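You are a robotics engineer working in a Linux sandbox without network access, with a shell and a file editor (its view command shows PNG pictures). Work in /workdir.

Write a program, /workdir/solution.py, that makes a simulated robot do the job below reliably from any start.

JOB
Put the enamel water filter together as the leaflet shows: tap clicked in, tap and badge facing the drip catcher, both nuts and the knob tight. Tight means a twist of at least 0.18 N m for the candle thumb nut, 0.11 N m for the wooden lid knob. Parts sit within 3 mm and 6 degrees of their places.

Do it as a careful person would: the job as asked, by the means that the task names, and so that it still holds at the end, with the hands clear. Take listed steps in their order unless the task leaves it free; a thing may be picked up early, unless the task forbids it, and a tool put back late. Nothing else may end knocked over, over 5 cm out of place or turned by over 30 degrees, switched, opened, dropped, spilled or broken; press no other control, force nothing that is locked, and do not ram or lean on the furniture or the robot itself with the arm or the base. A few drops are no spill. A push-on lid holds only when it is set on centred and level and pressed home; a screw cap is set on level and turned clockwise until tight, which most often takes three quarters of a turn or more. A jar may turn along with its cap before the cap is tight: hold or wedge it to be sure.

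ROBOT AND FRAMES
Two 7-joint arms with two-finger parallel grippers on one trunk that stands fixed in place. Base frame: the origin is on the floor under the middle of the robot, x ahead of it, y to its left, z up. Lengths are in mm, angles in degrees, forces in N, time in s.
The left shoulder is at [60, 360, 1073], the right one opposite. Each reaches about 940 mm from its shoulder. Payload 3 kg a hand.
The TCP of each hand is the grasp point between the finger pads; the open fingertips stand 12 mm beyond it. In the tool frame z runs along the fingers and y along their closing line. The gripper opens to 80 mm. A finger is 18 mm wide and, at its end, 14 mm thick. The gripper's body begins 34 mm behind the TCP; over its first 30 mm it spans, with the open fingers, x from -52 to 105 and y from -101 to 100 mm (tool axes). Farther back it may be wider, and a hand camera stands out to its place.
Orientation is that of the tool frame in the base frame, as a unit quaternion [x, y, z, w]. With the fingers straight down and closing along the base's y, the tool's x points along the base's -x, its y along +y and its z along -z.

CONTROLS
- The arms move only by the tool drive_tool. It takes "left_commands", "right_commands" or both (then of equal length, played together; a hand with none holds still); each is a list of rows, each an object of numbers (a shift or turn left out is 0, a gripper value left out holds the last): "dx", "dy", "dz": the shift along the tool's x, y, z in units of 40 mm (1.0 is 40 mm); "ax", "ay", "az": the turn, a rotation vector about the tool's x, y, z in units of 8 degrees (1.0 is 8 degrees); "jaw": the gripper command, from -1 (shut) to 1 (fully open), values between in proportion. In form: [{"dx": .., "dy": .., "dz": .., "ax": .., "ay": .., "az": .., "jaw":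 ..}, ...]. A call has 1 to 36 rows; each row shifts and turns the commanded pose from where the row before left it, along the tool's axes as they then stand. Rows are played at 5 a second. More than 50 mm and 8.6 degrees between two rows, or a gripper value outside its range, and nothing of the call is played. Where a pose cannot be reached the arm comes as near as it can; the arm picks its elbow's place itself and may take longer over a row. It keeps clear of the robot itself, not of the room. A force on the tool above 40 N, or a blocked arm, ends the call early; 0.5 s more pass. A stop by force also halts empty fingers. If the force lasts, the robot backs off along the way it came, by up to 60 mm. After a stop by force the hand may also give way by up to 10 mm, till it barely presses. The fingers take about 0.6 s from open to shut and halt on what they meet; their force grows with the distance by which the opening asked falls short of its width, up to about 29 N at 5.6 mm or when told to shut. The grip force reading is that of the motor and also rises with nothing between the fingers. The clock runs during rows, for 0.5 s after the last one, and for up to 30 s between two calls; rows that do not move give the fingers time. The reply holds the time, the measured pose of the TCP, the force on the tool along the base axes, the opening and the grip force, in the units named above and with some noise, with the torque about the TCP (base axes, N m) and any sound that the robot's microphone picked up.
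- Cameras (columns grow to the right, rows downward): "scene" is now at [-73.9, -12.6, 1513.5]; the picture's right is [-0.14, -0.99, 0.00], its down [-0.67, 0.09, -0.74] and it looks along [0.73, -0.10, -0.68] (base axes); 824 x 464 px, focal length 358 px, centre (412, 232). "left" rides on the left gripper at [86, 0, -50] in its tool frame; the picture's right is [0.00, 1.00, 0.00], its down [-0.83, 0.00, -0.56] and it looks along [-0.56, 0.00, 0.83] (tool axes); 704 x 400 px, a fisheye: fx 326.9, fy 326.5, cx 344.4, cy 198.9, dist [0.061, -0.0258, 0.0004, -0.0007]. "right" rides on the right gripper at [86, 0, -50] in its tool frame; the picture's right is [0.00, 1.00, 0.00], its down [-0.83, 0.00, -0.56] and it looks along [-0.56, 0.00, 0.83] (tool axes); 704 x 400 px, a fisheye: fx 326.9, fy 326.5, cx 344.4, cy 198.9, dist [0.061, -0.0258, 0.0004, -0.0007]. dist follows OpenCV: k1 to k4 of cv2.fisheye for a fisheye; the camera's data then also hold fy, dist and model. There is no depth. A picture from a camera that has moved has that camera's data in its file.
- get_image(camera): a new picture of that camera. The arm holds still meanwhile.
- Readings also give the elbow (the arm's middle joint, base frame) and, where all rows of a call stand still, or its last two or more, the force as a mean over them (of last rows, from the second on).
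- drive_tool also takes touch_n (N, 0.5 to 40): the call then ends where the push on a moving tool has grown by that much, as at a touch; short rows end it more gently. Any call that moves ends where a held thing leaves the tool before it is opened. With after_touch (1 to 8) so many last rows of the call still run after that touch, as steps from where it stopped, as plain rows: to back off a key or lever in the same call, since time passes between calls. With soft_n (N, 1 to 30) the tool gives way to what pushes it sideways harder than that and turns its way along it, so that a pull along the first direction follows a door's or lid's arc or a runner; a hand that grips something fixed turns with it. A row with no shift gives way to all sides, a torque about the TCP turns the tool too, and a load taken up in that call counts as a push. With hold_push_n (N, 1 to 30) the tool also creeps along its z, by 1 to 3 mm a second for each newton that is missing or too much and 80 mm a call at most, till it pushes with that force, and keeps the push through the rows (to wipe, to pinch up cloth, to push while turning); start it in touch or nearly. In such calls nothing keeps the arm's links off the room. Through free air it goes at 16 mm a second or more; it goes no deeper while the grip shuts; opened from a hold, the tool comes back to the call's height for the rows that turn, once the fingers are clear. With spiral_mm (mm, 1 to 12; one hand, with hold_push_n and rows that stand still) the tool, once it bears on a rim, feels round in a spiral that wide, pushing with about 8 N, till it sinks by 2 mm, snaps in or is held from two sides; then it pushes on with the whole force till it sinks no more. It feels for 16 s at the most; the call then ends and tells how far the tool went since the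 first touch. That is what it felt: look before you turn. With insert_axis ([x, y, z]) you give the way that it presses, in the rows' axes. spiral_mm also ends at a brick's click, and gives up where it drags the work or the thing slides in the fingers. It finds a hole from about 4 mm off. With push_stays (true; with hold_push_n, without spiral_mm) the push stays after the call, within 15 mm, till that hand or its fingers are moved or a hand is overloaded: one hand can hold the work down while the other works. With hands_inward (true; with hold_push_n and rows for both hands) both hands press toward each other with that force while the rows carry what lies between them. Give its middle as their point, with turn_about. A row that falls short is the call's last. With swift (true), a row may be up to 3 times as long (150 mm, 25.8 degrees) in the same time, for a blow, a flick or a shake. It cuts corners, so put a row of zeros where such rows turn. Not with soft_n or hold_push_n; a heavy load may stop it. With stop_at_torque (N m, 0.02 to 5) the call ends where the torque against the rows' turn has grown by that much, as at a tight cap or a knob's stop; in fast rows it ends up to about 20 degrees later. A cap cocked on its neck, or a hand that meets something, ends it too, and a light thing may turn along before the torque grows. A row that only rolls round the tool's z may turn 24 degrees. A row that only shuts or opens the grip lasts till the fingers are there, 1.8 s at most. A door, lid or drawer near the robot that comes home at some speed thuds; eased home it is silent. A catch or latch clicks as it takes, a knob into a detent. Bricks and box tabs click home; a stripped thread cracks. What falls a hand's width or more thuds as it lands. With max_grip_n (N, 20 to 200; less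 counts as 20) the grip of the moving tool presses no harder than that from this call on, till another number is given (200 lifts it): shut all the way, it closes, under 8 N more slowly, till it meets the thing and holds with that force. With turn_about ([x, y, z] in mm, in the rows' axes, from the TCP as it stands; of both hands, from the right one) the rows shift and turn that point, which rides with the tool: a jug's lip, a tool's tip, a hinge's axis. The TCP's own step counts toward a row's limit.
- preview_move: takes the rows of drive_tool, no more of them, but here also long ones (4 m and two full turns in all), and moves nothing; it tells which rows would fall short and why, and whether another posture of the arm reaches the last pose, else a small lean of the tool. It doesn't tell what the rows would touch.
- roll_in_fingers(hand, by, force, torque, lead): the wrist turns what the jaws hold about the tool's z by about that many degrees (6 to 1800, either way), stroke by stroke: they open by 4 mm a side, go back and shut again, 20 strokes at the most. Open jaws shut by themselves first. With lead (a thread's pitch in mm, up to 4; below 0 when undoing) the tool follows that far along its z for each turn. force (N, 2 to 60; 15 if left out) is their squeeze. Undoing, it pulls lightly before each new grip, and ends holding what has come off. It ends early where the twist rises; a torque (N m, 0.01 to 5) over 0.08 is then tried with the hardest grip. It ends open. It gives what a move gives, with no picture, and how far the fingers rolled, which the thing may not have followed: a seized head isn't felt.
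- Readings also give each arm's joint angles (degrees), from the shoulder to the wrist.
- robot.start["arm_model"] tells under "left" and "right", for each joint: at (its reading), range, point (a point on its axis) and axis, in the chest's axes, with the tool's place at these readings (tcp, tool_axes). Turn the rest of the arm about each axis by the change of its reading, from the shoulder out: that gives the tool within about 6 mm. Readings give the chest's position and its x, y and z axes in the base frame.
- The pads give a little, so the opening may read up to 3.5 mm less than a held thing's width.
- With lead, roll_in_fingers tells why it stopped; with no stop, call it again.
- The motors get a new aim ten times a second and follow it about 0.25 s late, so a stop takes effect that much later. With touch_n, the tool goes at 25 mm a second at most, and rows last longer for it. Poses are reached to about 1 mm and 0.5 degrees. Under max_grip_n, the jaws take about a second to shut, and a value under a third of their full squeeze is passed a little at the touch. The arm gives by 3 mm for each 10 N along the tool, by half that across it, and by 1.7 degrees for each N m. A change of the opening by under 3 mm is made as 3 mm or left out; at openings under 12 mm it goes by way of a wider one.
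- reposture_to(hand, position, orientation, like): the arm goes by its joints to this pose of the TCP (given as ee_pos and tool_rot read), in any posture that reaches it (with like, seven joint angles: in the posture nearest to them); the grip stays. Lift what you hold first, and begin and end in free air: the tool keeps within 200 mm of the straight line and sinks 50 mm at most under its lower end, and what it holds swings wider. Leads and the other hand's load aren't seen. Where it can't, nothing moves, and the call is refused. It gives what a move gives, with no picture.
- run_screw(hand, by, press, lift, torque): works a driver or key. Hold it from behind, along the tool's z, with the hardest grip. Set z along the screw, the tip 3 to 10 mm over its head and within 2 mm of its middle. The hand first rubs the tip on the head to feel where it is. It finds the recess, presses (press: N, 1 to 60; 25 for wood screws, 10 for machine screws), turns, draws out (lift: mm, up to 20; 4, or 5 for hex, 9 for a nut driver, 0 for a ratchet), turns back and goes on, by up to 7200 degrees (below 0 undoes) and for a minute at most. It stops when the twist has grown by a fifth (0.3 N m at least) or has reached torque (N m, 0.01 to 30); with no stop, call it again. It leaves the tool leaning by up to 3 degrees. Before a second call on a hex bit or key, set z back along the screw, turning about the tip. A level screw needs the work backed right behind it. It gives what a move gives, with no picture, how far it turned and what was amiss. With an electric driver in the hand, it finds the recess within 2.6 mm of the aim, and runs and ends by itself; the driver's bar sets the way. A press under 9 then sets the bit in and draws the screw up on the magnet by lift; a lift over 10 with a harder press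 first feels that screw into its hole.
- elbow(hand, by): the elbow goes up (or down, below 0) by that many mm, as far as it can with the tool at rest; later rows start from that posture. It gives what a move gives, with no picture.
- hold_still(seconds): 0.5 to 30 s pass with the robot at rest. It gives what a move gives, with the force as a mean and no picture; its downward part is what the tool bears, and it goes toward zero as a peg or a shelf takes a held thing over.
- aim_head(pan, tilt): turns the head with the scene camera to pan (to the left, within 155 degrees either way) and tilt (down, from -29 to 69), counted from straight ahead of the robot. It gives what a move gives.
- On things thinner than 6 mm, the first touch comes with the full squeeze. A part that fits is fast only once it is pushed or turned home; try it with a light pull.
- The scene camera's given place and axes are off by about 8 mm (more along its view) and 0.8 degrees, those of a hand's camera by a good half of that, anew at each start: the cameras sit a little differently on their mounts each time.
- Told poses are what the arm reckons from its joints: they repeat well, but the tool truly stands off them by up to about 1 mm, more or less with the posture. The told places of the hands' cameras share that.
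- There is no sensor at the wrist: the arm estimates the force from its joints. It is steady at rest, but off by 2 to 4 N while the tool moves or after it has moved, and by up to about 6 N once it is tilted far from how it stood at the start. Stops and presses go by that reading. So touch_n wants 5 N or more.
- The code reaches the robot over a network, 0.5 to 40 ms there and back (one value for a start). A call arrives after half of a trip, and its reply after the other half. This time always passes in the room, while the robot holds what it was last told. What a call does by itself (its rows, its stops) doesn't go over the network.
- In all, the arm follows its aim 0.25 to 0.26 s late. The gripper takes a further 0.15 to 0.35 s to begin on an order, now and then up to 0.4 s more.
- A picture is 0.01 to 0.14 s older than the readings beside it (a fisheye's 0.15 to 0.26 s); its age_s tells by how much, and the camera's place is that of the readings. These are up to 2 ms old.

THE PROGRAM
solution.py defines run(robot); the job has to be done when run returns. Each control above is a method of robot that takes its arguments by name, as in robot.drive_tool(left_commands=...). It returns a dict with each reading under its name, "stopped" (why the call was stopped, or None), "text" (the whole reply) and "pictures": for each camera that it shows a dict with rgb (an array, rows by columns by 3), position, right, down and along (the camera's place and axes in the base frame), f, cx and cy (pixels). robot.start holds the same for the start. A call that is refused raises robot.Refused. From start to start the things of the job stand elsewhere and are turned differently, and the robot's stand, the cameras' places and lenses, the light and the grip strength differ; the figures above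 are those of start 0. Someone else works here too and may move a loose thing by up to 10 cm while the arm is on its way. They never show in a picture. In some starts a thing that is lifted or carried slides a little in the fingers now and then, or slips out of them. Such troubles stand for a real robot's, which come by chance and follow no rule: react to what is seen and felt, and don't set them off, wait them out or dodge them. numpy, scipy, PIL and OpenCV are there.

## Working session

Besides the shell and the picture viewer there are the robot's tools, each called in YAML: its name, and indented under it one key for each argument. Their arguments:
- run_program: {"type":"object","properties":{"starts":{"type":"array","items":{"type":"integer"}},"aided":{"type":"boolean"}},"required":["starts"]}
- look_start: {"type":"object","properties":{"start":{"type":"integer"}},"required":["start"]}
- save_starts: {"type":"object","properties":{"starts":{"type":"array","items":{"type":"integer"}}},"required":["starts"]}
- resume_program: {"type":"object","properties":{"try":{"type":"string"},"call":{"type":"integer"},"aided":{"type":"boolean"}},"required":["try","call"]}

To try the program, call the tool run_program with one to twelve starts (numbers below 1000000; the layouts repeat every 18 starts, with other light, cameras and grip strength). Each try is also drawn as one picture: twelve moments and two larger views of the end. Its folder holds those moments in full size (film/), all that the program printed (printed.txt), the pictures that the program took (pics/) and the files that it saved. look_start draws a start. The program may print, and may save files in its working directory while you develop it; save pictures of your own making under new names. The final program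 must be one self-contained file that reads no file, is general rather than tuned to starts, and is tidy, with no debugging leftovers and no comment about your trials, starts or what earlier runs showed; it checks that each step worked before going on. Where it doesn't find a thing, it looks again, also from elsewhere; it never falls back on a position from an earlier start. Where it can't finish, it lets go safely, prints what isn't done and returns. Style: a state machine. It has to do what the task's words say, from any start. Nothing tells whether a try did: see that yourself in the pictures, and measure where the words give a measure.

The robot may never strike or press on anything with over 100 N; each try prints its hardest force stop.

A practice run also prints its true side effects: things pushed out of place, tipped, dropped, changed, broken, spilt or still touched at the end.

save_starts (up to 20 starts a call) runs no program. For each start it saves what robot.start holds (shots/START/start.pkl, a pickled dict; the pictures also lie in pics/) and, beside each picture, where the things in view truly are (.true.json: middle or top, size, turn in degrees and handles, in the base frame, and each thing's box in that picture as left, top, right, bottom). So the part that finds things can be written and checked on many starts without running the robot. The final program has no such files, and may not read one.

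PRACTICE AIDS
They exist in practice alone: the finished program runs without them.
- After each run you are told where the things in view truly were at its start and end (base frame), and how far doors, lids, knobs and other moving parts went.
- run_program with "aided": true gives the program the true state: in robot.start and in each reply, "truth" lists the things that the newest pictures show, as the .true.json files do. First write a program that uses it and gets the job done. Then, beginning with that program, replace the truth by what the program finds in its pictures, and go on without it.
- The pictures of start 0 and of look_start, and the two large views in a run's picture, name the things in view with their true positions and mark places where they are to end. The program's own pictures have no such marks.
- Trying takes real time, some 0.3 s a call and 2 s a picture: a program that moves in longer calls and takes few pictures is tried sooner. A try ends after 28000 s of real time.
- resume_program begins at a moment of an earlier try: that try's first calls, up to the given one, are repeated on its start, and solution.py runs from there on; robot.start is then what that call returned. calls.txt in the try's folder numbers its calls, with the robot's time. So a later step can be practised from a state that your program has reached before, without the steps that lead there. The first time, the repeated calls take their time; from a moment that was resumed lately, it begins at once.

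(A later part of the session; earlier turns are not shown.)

```bash
cd /workdir && cat src/e_arm.py src/f_plan.py
```

```text
# ---------------------------------------------------------------- arms

FAST, CARRY, SLOW, CREEP, FEEL = 230.0, 120.0, 50.0, 15.0, 5.0
MAX_ROLL = 152.0
GIVE = 0.6

# The gripper as spheres (x, y, z, radius) in the tool frame; a finger's y counts from its pad.
FINGER = np.array([[x, y, z, r] for x in (-2.5, 2.5) for y, z, r in ((7, 5, 7), (9, -7, 8.5))] + [[0, 16, -21, 13]])
PALM = np.array([[x, y, -47, 13] for x in (-13, 0, 13) for y in range(-88, 89, 16)]
                + [[0, y, z, 28] for y in (-76, -38, 0, 38, 76) for z in (-70, -98)]
                + [[-38, 0, -54, 18], [-38, 0, -76, 18], [50, 0, -86, 14], [88, 0, -54, 18], [90, 0, -72, 20]]
                + [[0, -60, -133, 34], [0, 0, -130, 48], [0, 0, -170, 50], [0, 0, -215, 58]])
# The forearm as spheres (share of the way from wrist to elbow, offset to the left, radius).
FOREARM = np.array([[0, 0, 60], [0, 75, 60], [0.2, 75, 55], [0.2, 10, 45], [0.4, 50, 60], [0.6, 10, 68], [0.8, 0, 68]])


class Arm:
    """One arm: its readings, its reach and bulk, what it holds, and its moves in base coordinates."""

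    def __init__(self, robot, side):
        self.robot, self.side, self.sign = robot, side, 1 if side == "left" else -1
        self.shoulder = np.array([60.0, 360.0 * self.sign, 1073.0])
        self.home = hand([580, 500 * self.sign, 1090], 0)
        self.lens, self.sounds = Lens(), ""
        self.load = self.hold = self.first_hold = self.way_out = None
        self.read(robot.start)
        self.aim = self.pose

    def read(self, reply):
        def value(name):
            return np.array(reply[f"{self.side}_{name}"], float)
        self.pose = Pose(value("ee_pos"), Rotation.from_quat(value("tool_rot")).as_matrix())
        self.opening, self.force, self.torque = float(value("opening")), value("ft_force"), value("ft_torque")
        self.joints, self.stopped = value("joint angles"), reply["stopped"]
        self.sounds += "".join(line for line in reply["text"].splitlines() if line.startswith("heard"))

    def mid_yaw(self, point):
        """The hand's yaw at that point with the wrist's last joint in the middle of its range."""
        return azimuth(point - self.shoulder) - 45 * self.sign

    def roll(self, pose):
        return wrap(hand_angles(pose)[0] - self.mid_yaw(pose.p))

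    def wrist(self, pose):
        """Where the forearm ends."""
        fingers = pose.R[:, 2]
        centre = pose.p - 207 * fingers
        span = centre - self.shoulder
        return centre - 88 * unit(span - (span @ fingers) * fingers)

    def stretch(self, pose):
        """Distance from the shoulder to the wrist; the straight arm spans 719 mm."""
        return float(np.linalg.norm(self.wrist(pose) - self.shoulder))

    def strain(self, pose):
        """How near a pose is to the ends of the arm's range: 0 well within, inf beyond."""
        stretch = self.stretch(pose)
        if not 340 < stretch < 706:
            return np.inf
        roll = abs(self.roll(pose))
        if roll > MAX_ROLL:
            return np.inf
        return max(stretch - 670, 0) / 15 + max(450 - stretch, 0) / 30 + max(roll - 110, 0) / 30

    def body(self, pose, opening):
        """Spheres that fill the fingers, the hand and the forearm at a pose."""
        finger = FINGER + [0, opening / 2, 0, 0]
        spheres = np.vstack([finger, finger * [1, -1, 1, 1], PALM])
        wrist = self.wrist(pose)
        span = min(self.stretch(pose), 718)
        back, along = unit(self.shoulder - wrist), (span ** 2 + 393 ** 2 - 326 ** 2) / (2 * span)
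        forearm = along * back + np.sqrt(max(393 ** 2 - along ** 2, 0)) * unit(Z - back[2] * back)
        fingers = pose.R[:, 2]
        left = unit(np.cross(fingers, forearm))
        wrist = pose.p - 207 * fingers + 88 * np.cross(left, fingers)
        return np.vstack([np.c_[pose(spheres[:, :3]), spheres[:, 3]],
                          np.c_[wrist + FOREARM[:, :2] @ [forearm, left], FOREARM[:, 2]]])

    def between(self, start, end, step, swing):
        """Poses on the straight way to end, at most step mm and swing degrees apart.

        The hand turns the way round that keeps the wrist within its range.
        """
        (_, lean0), (_, lean1) = hand_angles(start), hand_angles(end)
        yaw0, yaw1 = (self.mid_yaw(pose.p) + self.roll(pose) for pose in (start, end))
        angle = np.hypot(yaw1 - yaw0, np.linalg.norm(lean1 - lean0))
        count = int(max(start.distance_to(end) / step, angle / swing)) + 1
        return [hand(start.p + s * (end.p - start.p), yaw0 + s * (yaw1 - yaw0), lean0 + s * (lean1 - lean0))
                for s in np.arange(1, count + 1) / count]

    def play(self, rows, **options):
        """Plays rows; tells whether they ran to their end."""
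        for k in range(0, len(rows), 36):
            self.read(self.robot.drive_tool(**{f"{self.side}_commands": rows[k:k + 36]}, **options))
            if self.stopped:
                self.aim = self.pose
                return False
        return True

    def move(self, *targets, speed=FAST, **options):
        """Goes straight from target to target; tells whether it got to the last."""
        rows, last = [], self.aim
        for target in targets:
            for pose in self.between(last, target, speed / 5, np.clip(speed / 20, 1, 8)):
                step = last.inverse() @ pose
                values = np.r_[step.p / 40, Rotation.from_matrix(step.R).as_rotvec(degrees=True) / 8]
                rows.append(dict(zip(("dx", "dy", "dz", "ax", "ay", "az"), map(float, values))))
                last = pose
            rows.append({})
        if self.play(rows, **options):
            self.aim = last
            if self.pose.distance_to(last) < 12 and self.pose.angle_to(last) < 5:
                return True
            self.aim = self.pose
        return False

    def settle(self, target):
        """Goes to a target close by and takes out what is left between it and the measured pose."""
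        self.move(target, speed=SLOW)
        for _ in range(3):
            if self.stopped or self.pose.distance_to(target) < 0.35:
                break
            self.aim = Pose(target.p - 0.7 * (target.p - self.pose.p), self.pose.R)
            self.move(target, speed=SLOW)

    def press(self, rows, force, **options):
        """Plays rows while the tool pushes with that force, for which its aim stays ahead of it."""
        through = self.play(rows, hold_push_n=force, **options)
        if through:
            self.aim = self.pose @ Pose(Z * GIVE * force)
        return through

    def jaws(self, opening):
        self.play([{"jaw": float(np.clip(opening / 40 - 1, -1, 1))}, {}, {}])

    def grips(self, kind):
        return self.opening > 1.5 and abs(self.opening - kind.width) < 4

    def rest(self):
        self.read(self.robot.hold_still(seconds=0.5))

    def unwind(self):
        """Brings the elbow back over the arm if it has wandered to a side."""
        if abs(self.joints[2]) > 30:
            orientation = Rotation.from_matrix(self.aim.R).as_quat().tolist()
            with contextlib.suppress(self.robot.Refused):
                self.read(self.robot.reposture_to(hand=self.side, position=self.aim.p.tolist(),
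                                                  orientation=orientation, like=[0, 20, 0, 100, 0, 60, 0]))
            self.aim = self.pose

    def look(self):
        self.rest()
        picture = self.robot.get_image(camera=self.side)["pictures"][self.side]
        return View(picture, self.lens, self.pose, self.opening)


# ---------------------------------------------------------------- planning

Plan = collections.namedtuple("Plan", "cost arm grip goal")
LEAFLETS_X = 1005.0
STAND_X = 662.0
HOVER = 60.0


def spins(pose):
    return [pose @ Pose.level(0 * Z, yaw) for yaw in range(0, 360, 15)]


class Planner:
    """Chooses ways, grips and places that keep the arms clear of the scene."""

    def __init__(self, scene, arms):
        self.scene, self.arms = scene, arms

    def gaps(self, arm, poses, opening, but=(), loaded=False):
        """For each pose, how near the arm (with its load, if loaded) comes to anything."""
        spheres = np.array([arm.body(pose, opening) for pose in poses])
        gaps = np.minimum(LEAFLETS_X - spheres[..., 0], spheres[..., 2] - TABLE)
        gaps[:, :2 * len(FINGER)] = np.inf
        if loaded:
            cloud = np.array([(pose @ arm.hold)(arm.load.kind.cloud) for pose in poses])
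            spheres = np.hstack([spheres, np.pad(cloud, ((0, 0), (0, 0), (0, 1)))])
            gaps = np.hstack([gaps, np.full(cloud.shape[:2], np.inf)])
        centres, radii = spheres[..., :3], spheres[..., 3]
        for part in self.scene.known(*but):
            near = np.linalg.norm((centres - part.pose.p)[..., :2], axis=-1) < part.kind.radius + radii + 40
            if near.any():
                gaps[near] = np.minimum(gaps[near], part.distance(centres[near]))
        return (gaps - radii).min(1)

    def route(self, arm, target):
        """The waypoints of a short and roomy way to the target, or None."""
        start = arm.aim

        def exits(pose, z):
            inward = unit(at_height(arm.shoulder - pose.p, 0))
            return [Pose(at_height(pose.p + pull * inward, z), pose.R) for pull in (0, 60, 130)]

        def length(way):
            return sum(a.distance_to(b) for a, b in zip([start, *way], way))

        ways, low = [[target]], max(start.p[2], target.p[2])
        for z in (low, low + 15, *range(int(low) + 40, 1170, 50)):
            for first, last in itertools.product(exits(start, z), exits(target, z)):
                middle = arm.between(first, last, 1e3, 1e3)[0]
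                detour = Pose([540, (first.p[1] + last.p[1]) / 2, z], middle.R)
                ways += [[first, last, target], [first, detour, last, target]]
        least = min(3.0, self.gaps(arm, [start], arm.opening, [arm.load], bool(arm.load))[0] - 0.5)
        best_cost, best = np.inf, None
        for way in sorted(ways, key=length):
            if length(way) > best_cost:
                break
            poses = [pose for a, b in zip([start, *way], way) for pose in arm.between(a, b, 20, 10)]
            strain = max(arm.strain(pose) for pose in poses[len(way) > 1:])
            if strain < np.inf:
                gaps = self.gaps(arm, poses, arm.opening, [arm.load], bool(arm.load))
                cost = length(way) + 30 * strain + 4 * np.maximum(30 - gaps, 0).sum()
                if gaps.min() > least and cost < best_cost:
                    best_cost, best = cost, way
        return best

    def effort(self, arm, pose, rise, opening, but):
        """How awkward it is to come down by rise to a pose: 0 at best, inf if it cannot be done."""
        strain = max(arm.strain(pose), arm.strain(pose.shifted(Z * rise)))
        if strain == np.inf:
            return strain
        gap = self.gaps(arm, [pose.shifted(Z * rise * s) for s in (0, 0.3, 0.65, 1)], opening, but).min()
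        lean = np.linalg.norm(hand_angles(pose)[1])
        return strain + 20 / max(gap, 1) + lean / 20 if gap > 1.5 else np.inf

    def transfer(self, part, goals, hover_z, grips=None, arms=None):
        """The easiest Plan that takes the part to one of the goals (cost, pose), or None."""
        kind, but = part.kind, (part, self.scene.rest) if part.kind is TAP else (part,)
        picks = [(self.effort(arm, part.pose @ grip, HOVER, kind.gape, but), arm, grip)
                 for arm in arms or self.arms for grip in grips or kind.grips]
        best, efforts = Plan(np.inf, None, None, None), {}
        for cost, arm, grip in sorted(picks, key=lambda pick: pick[0]):
            for extra, goal in goals:
                if cost + extra < best.cost:
                    pose = goal @ grip
                    key = (arm, *np.round(pose.p, 1), *np.round(pose.R.ravel(), 2))
                    if key not in efforts:
                        efforts[key] = self.effort(arm, pose, hover_z - goal.p[2], kind.width + 12, (part,))
                    if cost + extra + efforts[key] < best.cost:
                        best = Plan(cost + extra + efforts[key], arm, grip, goal)
        return best if best.arm else None

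    def sweep(self, target):
        """The poses that the stand passes on its way to a target."""
        start = self.scene.stand.pose
        return [Pose.level(start.p + s * (target.p - start.p), start.yaw + s * wrap(target.yaw - start.yaw))
                for s in np.linspace(0.2, 1, 5)]

    def in_way(self, target):
        stand = self.scene.stand
        return [part for part in self.scene.known(stand) if not part.placed
                and min(part.gap(STAND, pose) for pose in self.sweep(target))
                < min(14, part.gap(STAND, stand.pose) - 1)]

    def stand_target(self):
        """Where both hands reach all of the filter, with the fewest parts to be moved aside."""
        scene = self.scene
        side = 0.2 * np.mean([part.pose.p[1] for part in scene.known() if part.kind.radius < 30])
        burdens = {TAP: 100, REST: 100, LID: 5, TANK: 5, CHAMBER: 5}

        def cost(target):
            return (((target.p[1] - side) / 45) ** 2 + abs(target.yaw) / 15
                    + sum(burdens.get(part.kind, 1) for part in self.in_way(target)))

        return min((Pose.level([STAND_X, y, TABLE], yaw) for y in range(-100, 101, 10) for yaw in (-6, 0, 6)),
                   key=cost)

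    def spots(self, part, target, arms):
        """Goals (cost, pose) on the bare table, off the stand's way, that these arms reach well."""
        scene, kind = self.scene, part.kind
        cells = GRID[::6, ::6].reshape(-1, 3)
        room = CELL * ndimage.distance_transform_edt(np.pad(scene.bare, 1))[1:-1:6, 1:-1:6].ravel() + 20
        for other in scene.known(part):
            room = np.minimum(room, other.distance(cells + Z * 10) - other.kind.height / 6)
        for pose in self.sweep(target):
            room = np.minimum(room, STAND.distance(pose, cells + Z * 10))
        room = np.minimum(room, np.linalg.norm((cells - target(SEAT))[:, :2], axis=1) - 130) - kind.radius
        costs = 80 / np.clip(room, 1, 80) + np.linalg.norm(cells - part.pose.p, axis=1) / 400
        goals = []
        for arm in arms:
            span = np.linalg.norm((cells - arm.shoulder)[:, :2], axis=1)
            usable = (room > 20) & (span > 520) & (span < 740) & (np.abs(cells[:, 1]) < 550 - kind.radius)
            for _ in range(4):
                if usable.any():
                    k = np.where(usable, costs, np.inf).argmin()
                    goals += [(costs[k], pose) for pose in spins(Pose.level(cells[k], part.pose.yaw))]
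                    usable &= np.linalg.norm(cells - cells[k], axis=1) > 60
        return goals
```

```bash
cd /workdir && cat src/g_work.py
```

```text
# ---------------------------------------------------------------- handling

SURVEY = (((580, 500, 1090), 0), ((700, 480, 980), -70), ((700, 120, 980), 70), ((600, 200, 1090), 0))


class Worker:
    """Looks, fetches and sets down; raises Setback where something does not work out."""

    def __init__(self, robot):
        self.arms = [Arm(robot, "left"), Arm(robot, "right")]
        self.scene = Scene()
        self.planner = Planner(self.scene, self.arms)
        self.busy = None

    def other(self, arm):
        return self.arms[arm is self.arms[0]]

    def go(self, arm, *targets, **options):
        arrived = arm.move(*targets, **options)
        self.check_load(arm)
        if not arrived:
            raise Setback(f"the {arm.side} hand stopped on its way: {arm.stopped or 'it fell short'}")

    def check_load(self, arm):
        part = arm.load
        if part:
            part.pose = arm.pose @ arm.hold
            if not arm.grips(part.kind):
                part.pose, arm.load = Pose.level(at_height(part.pose.p, TABLE), part.pose.yaw), None
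                raise Setback(f"the {part.kind.name} is no longer in the fingers")

    def travel(self, arm, target):
        """Takes the hand to a pose round whatever is in the way; an idle other hand parks first."""
        other = self.other(arm)
        if target is not arm.home and not other.load and not other.way_out:
            self.park(other)
        way = self.planner.route(arm, target)
        if not way:
            raise Setback(f"there is no free way for the {arm.side} hand")
        arm.way_out = None
        self.go(arm, *way, speed=CARRY if arm.load else FAST)
        self.busy = arm

    def park(self, arm):
        if arm.aim.distance_to(arm.home) > 20:
            self.travel(arm, arm.home)
            arm.unwind()

    def look(self, arm):
        view = arm.look()
        self.check_load(arm)
        self.scene.notice(view, *(each.load for each in self.arms))
        return view

    def survey(self, shift):
        """Pictures of the whole table by both hands, from poses moved by shift."""
        views = []
        for arm in self.arms:
            arm.jaws(80)
            for (x, y, z), yaw in SURVEY:
                pose = hand(np.array([x, y * arm.sign, z]) + shift, yaw * arm.sign)
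                if self.planner.effort(arm, pose, 0, 80, ()) < 3:
                    self.travel(arm, pose)
                    views.append(arm.look())
            if not self.scene.known():
                views[-1].balance()
        return views

    def view_filter(self, top, back=110.0, rise=90.0, arm=None, yaw=0.0):
        """A picture of the filter from in front of its top part and above it."""
        arm, stand = arm or self.busy, self.scene.stand.pose
        point = at_height(stand(SEAT) - back * heading(stand.yaw + yaw), top.pose.p[2] + top.kind.height + rise)
        poses = [pinch(point, stand.yaw + yaw, lean) for lean in (0, 10, 20)]
        self.travel(arm, min(poses, key=lambda pose: round(arm.strain(pose), 0)))
        return self.look(arm)

    def locate(self, part, arm):
        """Measures a part from where the hand is, else from higher up."""
        for _ in range(3):
            views = [self.look(arm)]
            if self.scene.follow(part, views) or (not part.placed and self.scene.search(part, views, 130)):
                return
            self.travel(arm, arm.aim.shifted(Z * 70))
        raise Setback(f"the {part.kind.name} is not where it was seen last")

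    def reach_for(self, part, plan):
        """Brings the open fingers to the plan's grip; tells whether the part has stayed for it."""
        arm, planned = plan.arm, part.pose
        arm.jaws(part.kind.gape)
        self.travel(arm, (planned @ plan.grip).shifted(Z * HOVER))
        self.locate(part, arm)
        if part.pose.distance_to(planned) > 10 or part.pose.angle_to(planned) > 8:
            return False
        grip = part.pose @ plan.grip
        arm.way_out = grip.shifted(Z * HOVER)
        self.go(arm, arm.way_out, speed=SLOW)
        arm.move(grip, speed=CREEP, touch_n=10)
        down = arm.pose.p[2] < grip.p[2] + 3
        if down and part.kind is not TAP and self.scene.follow(part, [self.look(arm)], part.kind.held):
            down = grip.distance_to(part.pose @ plan.grip) < 6
            if down:
                arm.settle(part.pose @ plan.grip)
        if not down:
            self.back_off(arm)
        return down

    def fetch(self, part, choose):
        """Picks the part up by the Plan that choose() gives, and gives that plan; None without one."""
        for _ in range(5):
            plan = choose()
            if not plan:
                return None
            if self.reach_for(part, plan):
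                arm = plan.arm
                arm.jaws(0)
                if not arm.grips(part.kind):
                    arm.jaws(part.kind.gape)
                    raise Setback(f"the fingers did not close on the {part.kind.name}")
                if part.pose.p[2] < TABLE + 3:
                    part.source = part.pose
                part.set(part.pose, False)
                hold = arm.pose.inverse() @ part.pose
                arm.hold = arm.first_hold = hold.shifted(-Y * hold(plan.grip.p)[1])
                arm.load = part
                self.go(arm, arm.aim.shifted(Z * 35), speed=SLOW)
                return plan
        raise Setback(f"the fingers did not get round the {part.kind.name}")

    def check_hold(self, arm, view):
        """Measures how the load sits in the fingers, slid or not; tells whether it showed there."""
        part = arm.load
        frame = hand(arm.pose.p, hand_angles(arm.pose)[0])
        found = max((fit(part.kind.held, (arm.pose @ arm.first_hold).shifted(-Z * slide), [view], part.kind.play,
                         (14, 7, 3, 2), self.scene.screens(part), frame) for slide in (0, 4, 8)),
                    key=lambda each: each.merit)
        if found.support > 0.5 and found.hits >= 12:
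            arm.hold, part.pose = arm.pose.inverse() @ found.pose, found.pose
        return found.support > 0.35 or found.expected < 30

    def align(self, arm, base, place, height):
        """Brings the load to height over its place on base, by what one picture shows of both.

        Gives the tool's pose with the load in that place.
        """
        for _ in range(4):
            view = self.look(arm)
            if not self.check_hold(arm, view):
                raise Setback(f"the {arm.load.kind.name} has shifted in the fingers")
            found = self.scene.sight(base, [view], base.kind.seat, (3, 3, 1.5, 0, 0, 2 * (base.kind in (STAND, CHAMBER))))
            if found.expected >= 40 and found.support < 0.3:
                raise Setback(f"the {base.kind.name} is not where it was seen last")
            target = (found.pose if found.good else base.pose) @ place @ arm.hold.inverse()
            above = target.shifted(Z * height)
            if flat(above.p - arm.pose.p) < 0.6 and abs(above.p[2] - arm.pose.p[2]) < 3:
                break
            arm.settle(above)
        return target

    def lower(self, arm, target, beyond):
        """Feels its way down; gives how far above the target the hand has stopped."""
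        arm.move(target.shifted(-Z * beyond), speed=FEEL, touch_n=9)
        self.check_load(arm)
        return arm.pose.p[2] - target.p[2]

    def let_go(self, arm, pose, placed):
        arm.load.set(pose, placed)
        width, arm.load = arm.load.kind.width, None
        arm.jaws(max(width + 12, 26))

    def back_off(self, arm):
        self.go(arm, arm.way_out, speed=SLOW)
        arm.way_out = None

    def put_on_table(self, arm, goal, anyhow=False):
        """Sets the load down at a goal; with anyhow, also where it meets something on the way down."""
        part, target = arm.load, goal @ arm.hold.inverse()
        self.travel(arm, target.shifted(Z * 35))
        doubt = 5 if part.kind is TAP or self.check_hold(arm, self.look(arm)) else 22
        target = goal @ arm.hold.inverse()
        arm.way_out = target.shifted(Z * HOVER)
        free = arm.move(target.shifted(Z * (doubt + 7)), speed=CREEP, touch_n=10)
        if not (free and self.lower(arm, target, 5) < doubt or anyhow):
            raise Setback(f"the {part.kind.name} has met something on its way down")
        self.let_go(arm, goal, False)
        self.back_off(arm)
        self.locate(part, arm)

    def relay(self, part, target, arms):
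        """Moves a part to a free spot that these arms reach well; tells whether there was a way."""
        plan = self.fetch(part, lambda: self.planner.transfer(
            part, self.planner.spots(part, target, arms), TABLE + 35))
        if plan:
            self.put_on_table(plan.arm, plan.goal)
        return bool(plan)

    def bring(self, part, places, hover, grips=None):
        """Carries a part to hover mm over its base's origin, above one of the places (cost, pose).

        A part that no hand can take there at once is first put where one can. Gives the arm and place.
        """
        base, scene = part.base, self.scene

        def choose():
            goals = [(cost, base.pose @ place) for cost, place in places]
            return self.planner.transfer(part, goals, base.pose.p[2] + hover, grips)

        def able(arm):
            return any(arm.strain(at_hover(base.pose @ place) @ grip) < np.inf
                       for _, place in places[:24] for grip in (grips or part.kind.grips)[:10])

        def at_hover(pose):
            return Pose(at_height(pose.p, base.pose.p[2] + hover), pose.R)

        for _ in range(3):
            plan = self.fetch(part, choose)
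            if plan:
                self.travel(plan.arm, at_hover(plan.goal) @ plan.arm.hold.inverse())
                plan.arm.way_out = plan.arm.aim
                return plan.arm, base.pose.inverse() @ plan.goal
            neighbours = [each for each in scene.known(part, scene.stand, scene.tap, scene.rest)
                          if not each.placed and each.gap(part.kind, part.pose) < 100]
            neighbours.sort(key=lambda each: each.gap(part.kind, part.pose))
            movable = [(part, list(filter(able, self.arms)))] * (part.kind is not TAP)
            if not any(self.relay(each, scene.stand.pose, arms)
                       for each, arms in movable + [(each, self.arms) for each in neighbours]):
                break
        raise Setback(f"no hand can take the {part.kind.name} to its place")

    def discard(self, arm):
        """Puts whatever the hand holds back where it came from, else on a free spot."""
        part, grip = arm.load, arm.hold.inverse()
        goals = [] if part.kind is TAP else self.planner.spots(part, self.scene.stand.pose, [arm])
        if all(other.gap(part.kind, part.source) > 3 for other in self.scene.known(part, self.scene.rest)):
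            goals += [(0, pose) for pose in (spins(part.source) if part.kind.round else [part.source])]
        costs = [cost + self.planner.effort(arm, goal @ grip, HOVER, part.kind.gape, (part, self.scene.rest))
                 for cost, goal in goals]
        if min(costs, default=np.inf) == np.inf:
            raise Setback(f"there is no free spot for the {part.kind.name}")
        self.put_on_table(arm, goals[np.argmin(costs)][1], True)
```

```bash
cd /workdir && cat src/h_job.py
```

```text
# ---------------------------------------------------------------- the job

# A thread ends at top in its base's frame and takes its part travel mm above the part's place.
# The fingers hold the part at grip over its foot; twist (N m) counts as tight.
Thread = collections.namedtuple("Thread", "top travel grip twist")
THREADS = {NUT: Thread(84.0, 7.4, 18.5, 0.18), KNOB: Thread(51.0, 3.7, 19.0, 0.11)}
PITCH, STROKE, SEATED = 1.25, 280.0, 0.08
TIPPED = Pose([-25, 0, 0], turn(Y, -8)) @ Pose([25, 0, 0])


class Job(Worker):
    """The state machine: each state does a piece of its step, checks it and gives the next state."""

    def __init__(self, robot):
        super().__init__(robot)
        self.troubles = (Setback, robot.Refused)
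        self.target, self.tight, self.turned = None, set(), collections.Counter()

    def run(self):
        state, visits, setbacks = self.take_stock, collections.Counter(), collections.Counter()
        while state:
            name = state.__name__
            visits[name] += 1
            try:
                state = state()
            except self.troubles as trouble:
                print(f"{name}: {trouble}")
                setbacks[name] += 1
                state = self.recover
            if setbacks[name] > 4 or visits[name] > 30:
                state = self.give_up()

    def take_stock(self):
        for shift in ([0, 0, 0], [-40, -70, 30], [30, 60, -20]):
            missing = self.scene.take_stock(self.survey(shift))
            if not missing:
                return self.place_stand
        raise Setback("cannot find the " + ", ".join(part.kind.name for part in missing))

    def place_stand(self):
        """Draws the stand, by the inside of its frame, to where both hands reach over it."""
        stand = self.scene.stand
        if self.scene.catcher.placed or (self.target and stand.pose.distance_to(self.target) < 12):
            return self.place_catcher
        target = self.target = self.planner.stand_target()
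        blocking = self.planner.in_way(target)
        if blocking:
            if not any(self.relay(part, target, self.arms) for part in blocking if part.kind not in (TAP, REST)):
                raise Setback("there is no room for the stand")
            return self.place_stand
        plan = self.planner.transfer(stand, [(0, target)], TABLE + HOVER)
        if not plan:
            raise Setback("no hand reaches the stand")
        if self.reach_for(stand, plan):
            arm = plan.arm
            arm.jaws(80)
            if not 60 < arm.opening < 74:
                raise Setback("the fingers are not in the stand's frame")
            drawn = arm.move(target @ plan.grip, speed=SLOW)
            stand.pose = Pose.level(at_height((arm.pose @ plan.grip.inverse()).p, TABLE), target.yaw)
            arm.jaws(STAND.gape)
            arm.way_out = arm.aim.shifted(Z * 90)
            if not drawn:
                raise Setback("the stand has caught on something")
            self.back_off(arm)
            self.locate(stand, arm)
        return self.place_stand

    def confirm(self, part, view, within=3.0):
        """Checks in a picture that a part sits in its place; if not, it counts as loose again."""
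        scene = self.scene
        base = scene.sight(part.base, [view])
        found = scene.sight(part, [view], spread=(3, 3, 2, 2, 2, 0 if part.kind.round else 3))
        pose = part.pose
        if found.good:
            off = found.pose.p - (base.pose if base.good else part.base.pose)(part.place.p)
            sits = flat(off) < within and abs(off[2]) < 3.5 and found.pose.tilt < 3.5
            pose = Pose.level(found.pose.p if not sits else at_height(found.pose.p, part.goal.p[2]), found.pose.yaw)
        part.set(pose, found.good and sits)
        if not found.good:
            raise Setback(f"the {part.kind.name} does not show in its place")
        return part.placed

    def put(self, arm, part, place, near):
        """Aligns the load from near mm above its place and lowers it there."""
        for nudge in (0 * Z, *heading(np.array([0, 180, 90, 270])) * 1.8):
            target = self.align(arm, part.base, place, near).shifted(nudge)
            arm.settle(target.shifted(Z * near))
            if self.lower(arm, target, 5 if place.p[2] < part.place.p[2] + 7.5 else 0) < 3.5:
                return
            self.go(arm, target.shifted(Z * near), speed=CREEP)
        raise Setback(f"the {part.kind.name} does not go down into its place")

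    def set_on(self, part, places, hover, near):
        """Carries a part over its base, sets it down in one of the places and lets go of it."""
        arm, place = self.bring(part, places, hover)
        self.put(arm, part, place, near - place.p[2])
        self.let_go(arm, part.goal @ Pose.level(0 * Z, place.yaw), True)
        arm.way_out = arm.aim.shifted(Z * max(hover - place.p[2], 45))
        self.back_off(arm)

    def place_catcher(self):
        """Sets the catcher into the frame, near edge first, which keeps the hand off the seat."""
        catcher = self.scene.catcher
        if catcher.placed:
            return self.place_tank
        places = [(0, catcher.place @ TIPPED @ Pose.level(0 * Z, yaw)) for yaw in (0, 180)]
        self.set_on(catcher, places, 50, 34)
        self.confirm(catcher, self.view_filter(self.scene.stand, 130, 70))
        return self.place_catcher

    def facing(self, pot):
        """By how many degrees the pot's mark is turned away from the catcher."""
        return wrap(pot.pose.yaw - self.scene.stand.pose.yaw)

    def place_pot(self, pot, wanted, within):
        """Sets a pot on its base or turns it there; tells whether it already sat as wanted."""
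        if pot.placed and abs(self.facing(pot) - wanted) < 2.5:
            return True
        base = pot.base
        aim = self.scene.stand.pose.yaw + wanted - base.pose.yaw
        places = [(0 if miss == 0 else 8 + abs(miss) / 30, pot.place @ Pose.level(0 * Z, aim + miss))
                  for miss in (0, 30, -30, 60, -60, 90, -90, 135, -135, 180)]
        hover = base.kind.height + 14
        self.set_on(pot, places, hover, hover - 3)
        views = [self.view_filter(pot, yaw=yaw * self.busy.sign) for yaw in (-25, 15)]
        if self.confirm(pot, views[-1], within) and not self.scene.find_yaw(pot, views):
            print(f"the mark of the {pot.kind.name} is not on the near side")
        return False

    def place_tank(self):
        if self.scene.tap.placed or self.place_pot(self.scene.tank, 1.0, 2.5):
            return self.fit_tap
        return self.place_tank

    def hold_tank(self, helper, arm, pose):
        """Takes the tank by its far rim, clear of the other arm at that pose."""
        tank, theirs = self.scene.tank, arm.body(pose, arm.opening)

        def apart(grip):
            ours = helper.body(tank.pose @ grip, TANK.gape)
            gaps = np.linalg.norm(ours[:, None, :3] - theirs[:, :3], axis=-1) - ours[:, 3:] - theirs[:, 3]
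            return gaps.min() > 25

        grips = [grip for grip in TANK.grips if 10 < helper.sign * azimuth(grip.p) < 50 and apart(grip)]
        plan = self.planner.transfer(tank, [(0, tank.pose)], tank.pose.p[2], grips, [helper])
        if not plan or not self.reach_for(tank, plan):
            raise Setback("the second hand cannot hold the tank")
        helper.jaws(0)
        if not helper.grips(TANK):
            raise Setback("the fingers did not close on the tank")

    def push_home(self, arm, along):
        """Pushes in small steps till the tap snaps in, then eases off; tells whether it has."""
        arm.rest()
        free = arm.force @ along
        arm.move(arm.aim.shifted(along * 26), speed=FEEL, touch_n=8)
        for _ in range(20):
            if "snap" in arm.sounds or free - arm.force @ along > 26:
                break
            arm.move(arm.aim.shifted(along * 1.2), speed=FEEL)
        for _ in range(20):
            if free - arm.force @ along < 5:
                break
            arm.move(arm.aim.shifted(-along * 1.0), speed=FEEL)
        return "snap" in arm.sounds

    def fit_tap(self):
        scene = self.scene
        tap, tank = scene.tap, scene.tank
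        if tap.placed:
            return self.place_chamber
        arm, _ = self.bring(tap, [(0, tap.place.shifted(-X * 36))], 0)
        helper, along = self.other(arm), tank.pose.R[:, 0]
        self.hold_tank(helper, arm, tap.goal @ arm.hold.inverse())
        for nudge in ([0, 0, 0], [0, 0, 3], [0, 0, -3], [0, 0, 6], [0, 3, 0], [0, -3, 0], [0, 0, 9]):
            self.go(arm, arm.way_out, arm.way_out.shifted([0, 40 * arm.sign, 30]), speed=SLOW)
            socket = scene.sight(tank, [self.look(arm)], TANK.mark, (0.5, 2, 2, 0, 0, 0))
            target = ((socket.pose if socket.good else tank.pose) @ tap.place @ arm.hold.inverse()).shifted(nudge)
            self.go(arm, target.shifted(-along * 36), speed=SLOW)
            arm.settle(target.shifted(-along * 22))
            arm.sounds = ""
            if self.push_home(arm, along):
                break
        else:
            raise Setback("the tap does not click in")
        self.let_go(arm, tap.goal, True)
        arm.way_out = arm.aim @ Pose(-Z * 70)
        self.back_off(arm)
        helper.jaws(TANK.gape)
        self.back_off(helper)
        if "pop" in arm.sounds:
            raise Setback("the tap has come out again")
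        view = self.view_filter(tank, arm=arm)
        scene.follow(scene.stand, [view])
        self.confirm(tank, view)
        if scene.sight(tap, [view], spread=(2, 2, 1, 0, 0, 2)).support < 0.4:
            tap.set(Pose.level(at_height(tap.pose.p, TABLE)), False)
            raise Setback("the tap does not show in its socket")
        return self.place_tank

    def place_chamber(self):
        if self.scene.seals[0].placed or self.place_pot(self.scene.chamber, 1.5, 3.0):
            return self.place_seals
        return self.place_chamber

    def thread_on(self, part, heights):
        """Lets a part down a rod of the chamber to one of these heights; gives a view of the result."""
        places = [((z - heights[0]) / 4, pose) for z in heights for pose in spins(Pose(at_height(part.place.p, z)))]
        self.set_on(part, places, POT_HEIGHT + 12, ROD_TOP + 7)
        return self.view_filter(part.base, 20, 60)

    def place_seals(self):
        for seal in self.scene.seals:
            if not seal.placed:
                view = self.thread_on(seal, (83, 91, 97))
                face = seal.pose(10 * heading(np.arange(0, 360, 10.0)) + Z * SEAL.height)
                if view.sample(view.masks[RED], view.project(face)).mean() < 0.45:
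                    seal.set(seal.pose, False)
                    raise Setback("the candle seal is not round its rod")
        return self.place_candles

    def place_candles(self):
        for candle in self.scene.candles:
            if not candle.placed and not self.confirm(candle, self.thread_on(candle, (24, 32)), 4):
                raise Setback("the filter candle is not down on its seal")
        return self.fit_nuts

    def engage(self, arm, part, place):
        """Brings a nut or knob down to where its thread takes."""
        near = THREADS[part.kind].top + 7 - place.p[2]
        for _ in range(3):
            target = self.align(arm, part.base, place, near)
            arm.settle(target.shifted(Z * near))
            self.lower(arm, target, 3)
            for search in ({}, {"spiral_mm": 4}):
                arm.press([{}] * 5, 8, **search)
                if self.check_hold(arm, self.look(arm)) and part.pose.p[2] < part.base.pose(place.p)[2] + 3:
                    return
            self.go(arm, target.shifted(Z * near), speed=CREEP)
        raise Setback(f"the {part.kind.name} does not find its thread")

    def stroke(self, arm, part, degrees, push):
        """Turns a part clockwise, pushing down so that what lies below does not turn along.

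        Gives the twist that it held against at the end, which is what goes when the fingers open.
        """
        kind, thread = part.kind, THREADS[part.kind]
        rise = max(thread.travel - PITCH * self.turned[part] / 360, 0)
        point = at_height(part.pose.p, part.goal.p[2] + rise + thread.grip)
        grip = hand(point, arm.mid_yaw(point) + max(degrees - STROKE / 2, 0))
        self.go(arm, grip)
        arm.settle(grip)
        arm.jaws(0)
        if not arm.grips(kind):
            raise Setback(f"the fingers did not close on the {kind.name}")
        count, roll = int(max(degrees / 20, 5)), arm.roll(arm.pose)
        rows = [{}] * 4 + [{"az": degrees / count / 8}] * count + [{}] * 4
        through = arm.press(rows, push, **({"stop_at_torque": 0.4} if degrees > 30 else {}))
        self.turned[part] += roll - arm.roll(arm.pose)
        held = arm.torque[2]
        arm.jaws(kind.width + 10)
        twist = held - arm.torque[2]
        arm.move(arm.pose)
        return twist if through else SEATED

    def screw_down(self, arm, part):
        """Runs a part down its thread in long strokes, then tightens it in short ones.

        The push eases as these go on, which leaves the fingers more friction for the twist.
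        """
        thread, twist, short = THREADS[part.kind], 0.0, 0
        for _ in range(40):
            last, free = twist, (thread.travel - 0.3) / PITCH * 360 - self.turned[part]
            if last >= SEATED:
                twist, short = self.stroke(arm, part, 18, float(np.clip(17 - 2 * short, 6, 12))), short + 1
                if min(last, twist) > thread.twist + 0.04 or twist > thread.twist + 0.11:
                    return
            elif free > 30:
                twist = self.stroke(arm, part, min(free, STROKE), 6)
            else:
                twist = self.stroke(arm, part, 30, 12)
        raise Setback(f"the {part.kind.name} does not get tight")

    def screw_on(self, part, hover):
        """Carries a nut or knob over its thread, at hover mm above its base's origin, and screws it tight."""
        kind, arm = part.kind, self.busy
        if part.placed:
            arm = min(self.arms, key=lambda each: each.strain(hand(part.pose.p, each.mid_yaw(part.pose.p))))
            arm.jaws(kind.width + 10)
            self.travel(arm, hand(part.pose.p + Z * 55, arm.mid_yaw(part.pose.p)))
            self.locate(part.base, arm)
            arm.way_out = arm.aim
        else:
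            places = [(0, pose) for pose in spins(part.place.shifted(Z * THREADS[kind].travel))]
            arm, place = self.bring(part, places, hover, [grip for grip in kind.grips if grip.R[2, 2] < -0.999])
            self.engage(arm, part, place)
            self.let_go(arm, Pose(at_height(part.pose.p, part.goal.p[2])), True)
            arm.move(arm.pose)
        self.screw_down(arm, part)
        arm.way_out = arm.aim.shifted(Z * 45)
        self.back_off(arm)
        self.tight.add(part)

    def fit_nuts(self):
        for nut in self.scene.nuts:
            if nut not in self.tight:
                self.screw_on(nut, CANDLE.height + 34)
        return self.square_up

    def turn_back(self, pot, handle):
        """Turns a pot in its seat, by its own rim or by the tap, till it faces the catcher."""
        def turned(share):
            return handle.pose.nudged(np.r_[0 * Z, -share * self.facing(pot) * Z], Pose(pot.pose.p))

        plan = self.planner.transfer(handle, [(0, turned(1))], handle.pose.p[2] + HOVER)
        if not plan:
            raise Setback(f"no hand can turn the {pot.kind.name}")
        if self.reach_for(handle, plan):
            arm = plan.arm
            arm.jaws(0)
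            if arm.grips(handle.kind):
                ease = Z * (1.5 if handle is pot else 0)
                self.go(arm, *[(turned(share) @ plan.grip).shifted(ease) for share in (0, 0.25, 0.5, 0.75, 1)],
                        turned(1) @ plan.grip, speed=CREEP)
                pot.pose = Pose.level(pot.pose.p, self.scene.stand.pose.yaw)
            arm.jaws(handle.kind.gape)
            arm.way_out = arm.aim.shifted(Z * HOVER)
            self.back_off(arm)

    def square_up(self):
        """Checks by the tap and the candles that neither pot has turned along, and turns back one that has."""
        scene = self.scene
        tank, chamber = scene.tank, scene.chamber
        if scene.lid.placed:
            return self.fit_knob
        view = self.view_filter(tank, 230, 20)
        scene.follow(scene.stand, [view])
        tap = scene.sight(scene.tap, [view])
        view = self.view_filter(chamber, 60, 70)
        scene.follow(chamber, [view])
        left, right = (scene.sight(candle, [view]) for candle in scene.candles)
        if min(left.support, right.support) < 0.45:
            raise Setback("the filter candles do not show in the top chamber")
        upper = Pose.level(chamber.pose.p, azimuth(left.pose.p - right.pose.p) - 90)
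        if tap.good:
            tank.pose = Pose.level(tank.pose.p, azimuth(tank.pose.p - tap.pose.p))
        chamber.pose = upper
        for pot, handle in ((tank, scene.tap), (chamber, chamber)):
            if abs(self.facing(pot)) > 3.5:
                self.turn_back(pot, handle)
                return self.square_up
        return self.place_lid

    def place_lid(self):
        lid = self.scene.lid
        if lid.placed:
            return self.fit_knob
        self.scene.follow(lid.base, [self.view_filter(lid.base)])
        self.set_on(lid, [(0, pose) for pose in spins(lid.place)], POT_HEIGHT + 14, POT_HEIGHT + 11)
        self.confirm(lid, self.view_filter(lid, 60, 35))
        return self.place_lid

    def fit_knob(self):
        if self.scene.knob not in self.tight:
            self.screw_on(self.scene.knob, LID.height + 10)
        return self.inspect

    def inspect(self):
        scene = self.scene
        self.view_filter(scene.knob, 130, 30)
        for arm in self.arms:
            self.park(arm)
        print("The water filter is put together.")

    def clear_hands(self):
        """Gets both hands out of the work and puts down what they hold."""
        for arm in sorted(self.arms, key=lambda arm: not arm.load):
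            if arm.way_out:
                if not arm.load:
                    arm.jaws(STAND.gape if arm.opening > 60 else arm.opening + 20)
                arm.aim = arm.pose
                self.back_off(arm)
        for arm in self.arms:
            if arm.load:
                self.discard(arm)

    def recover(self):
        self.clear_hands()
        return self.take_stock

    def give_up(self):
        with contextlib.suppress(*self.troubles):
            self.clear_hands()
        for arm in self.arms:
            with contextlib.suppress(*self.troubles):
                self.park(arm)
        screwed = (NUT, KNOB)
        left = [part.kind.name for part in self.scene.parts
                if part.base and not (part in self.tight if part.kind in screwed else part.placed)]
        print("Not done: " + ", ".join(left))


def run(robot):
    Job(robot).run()
```

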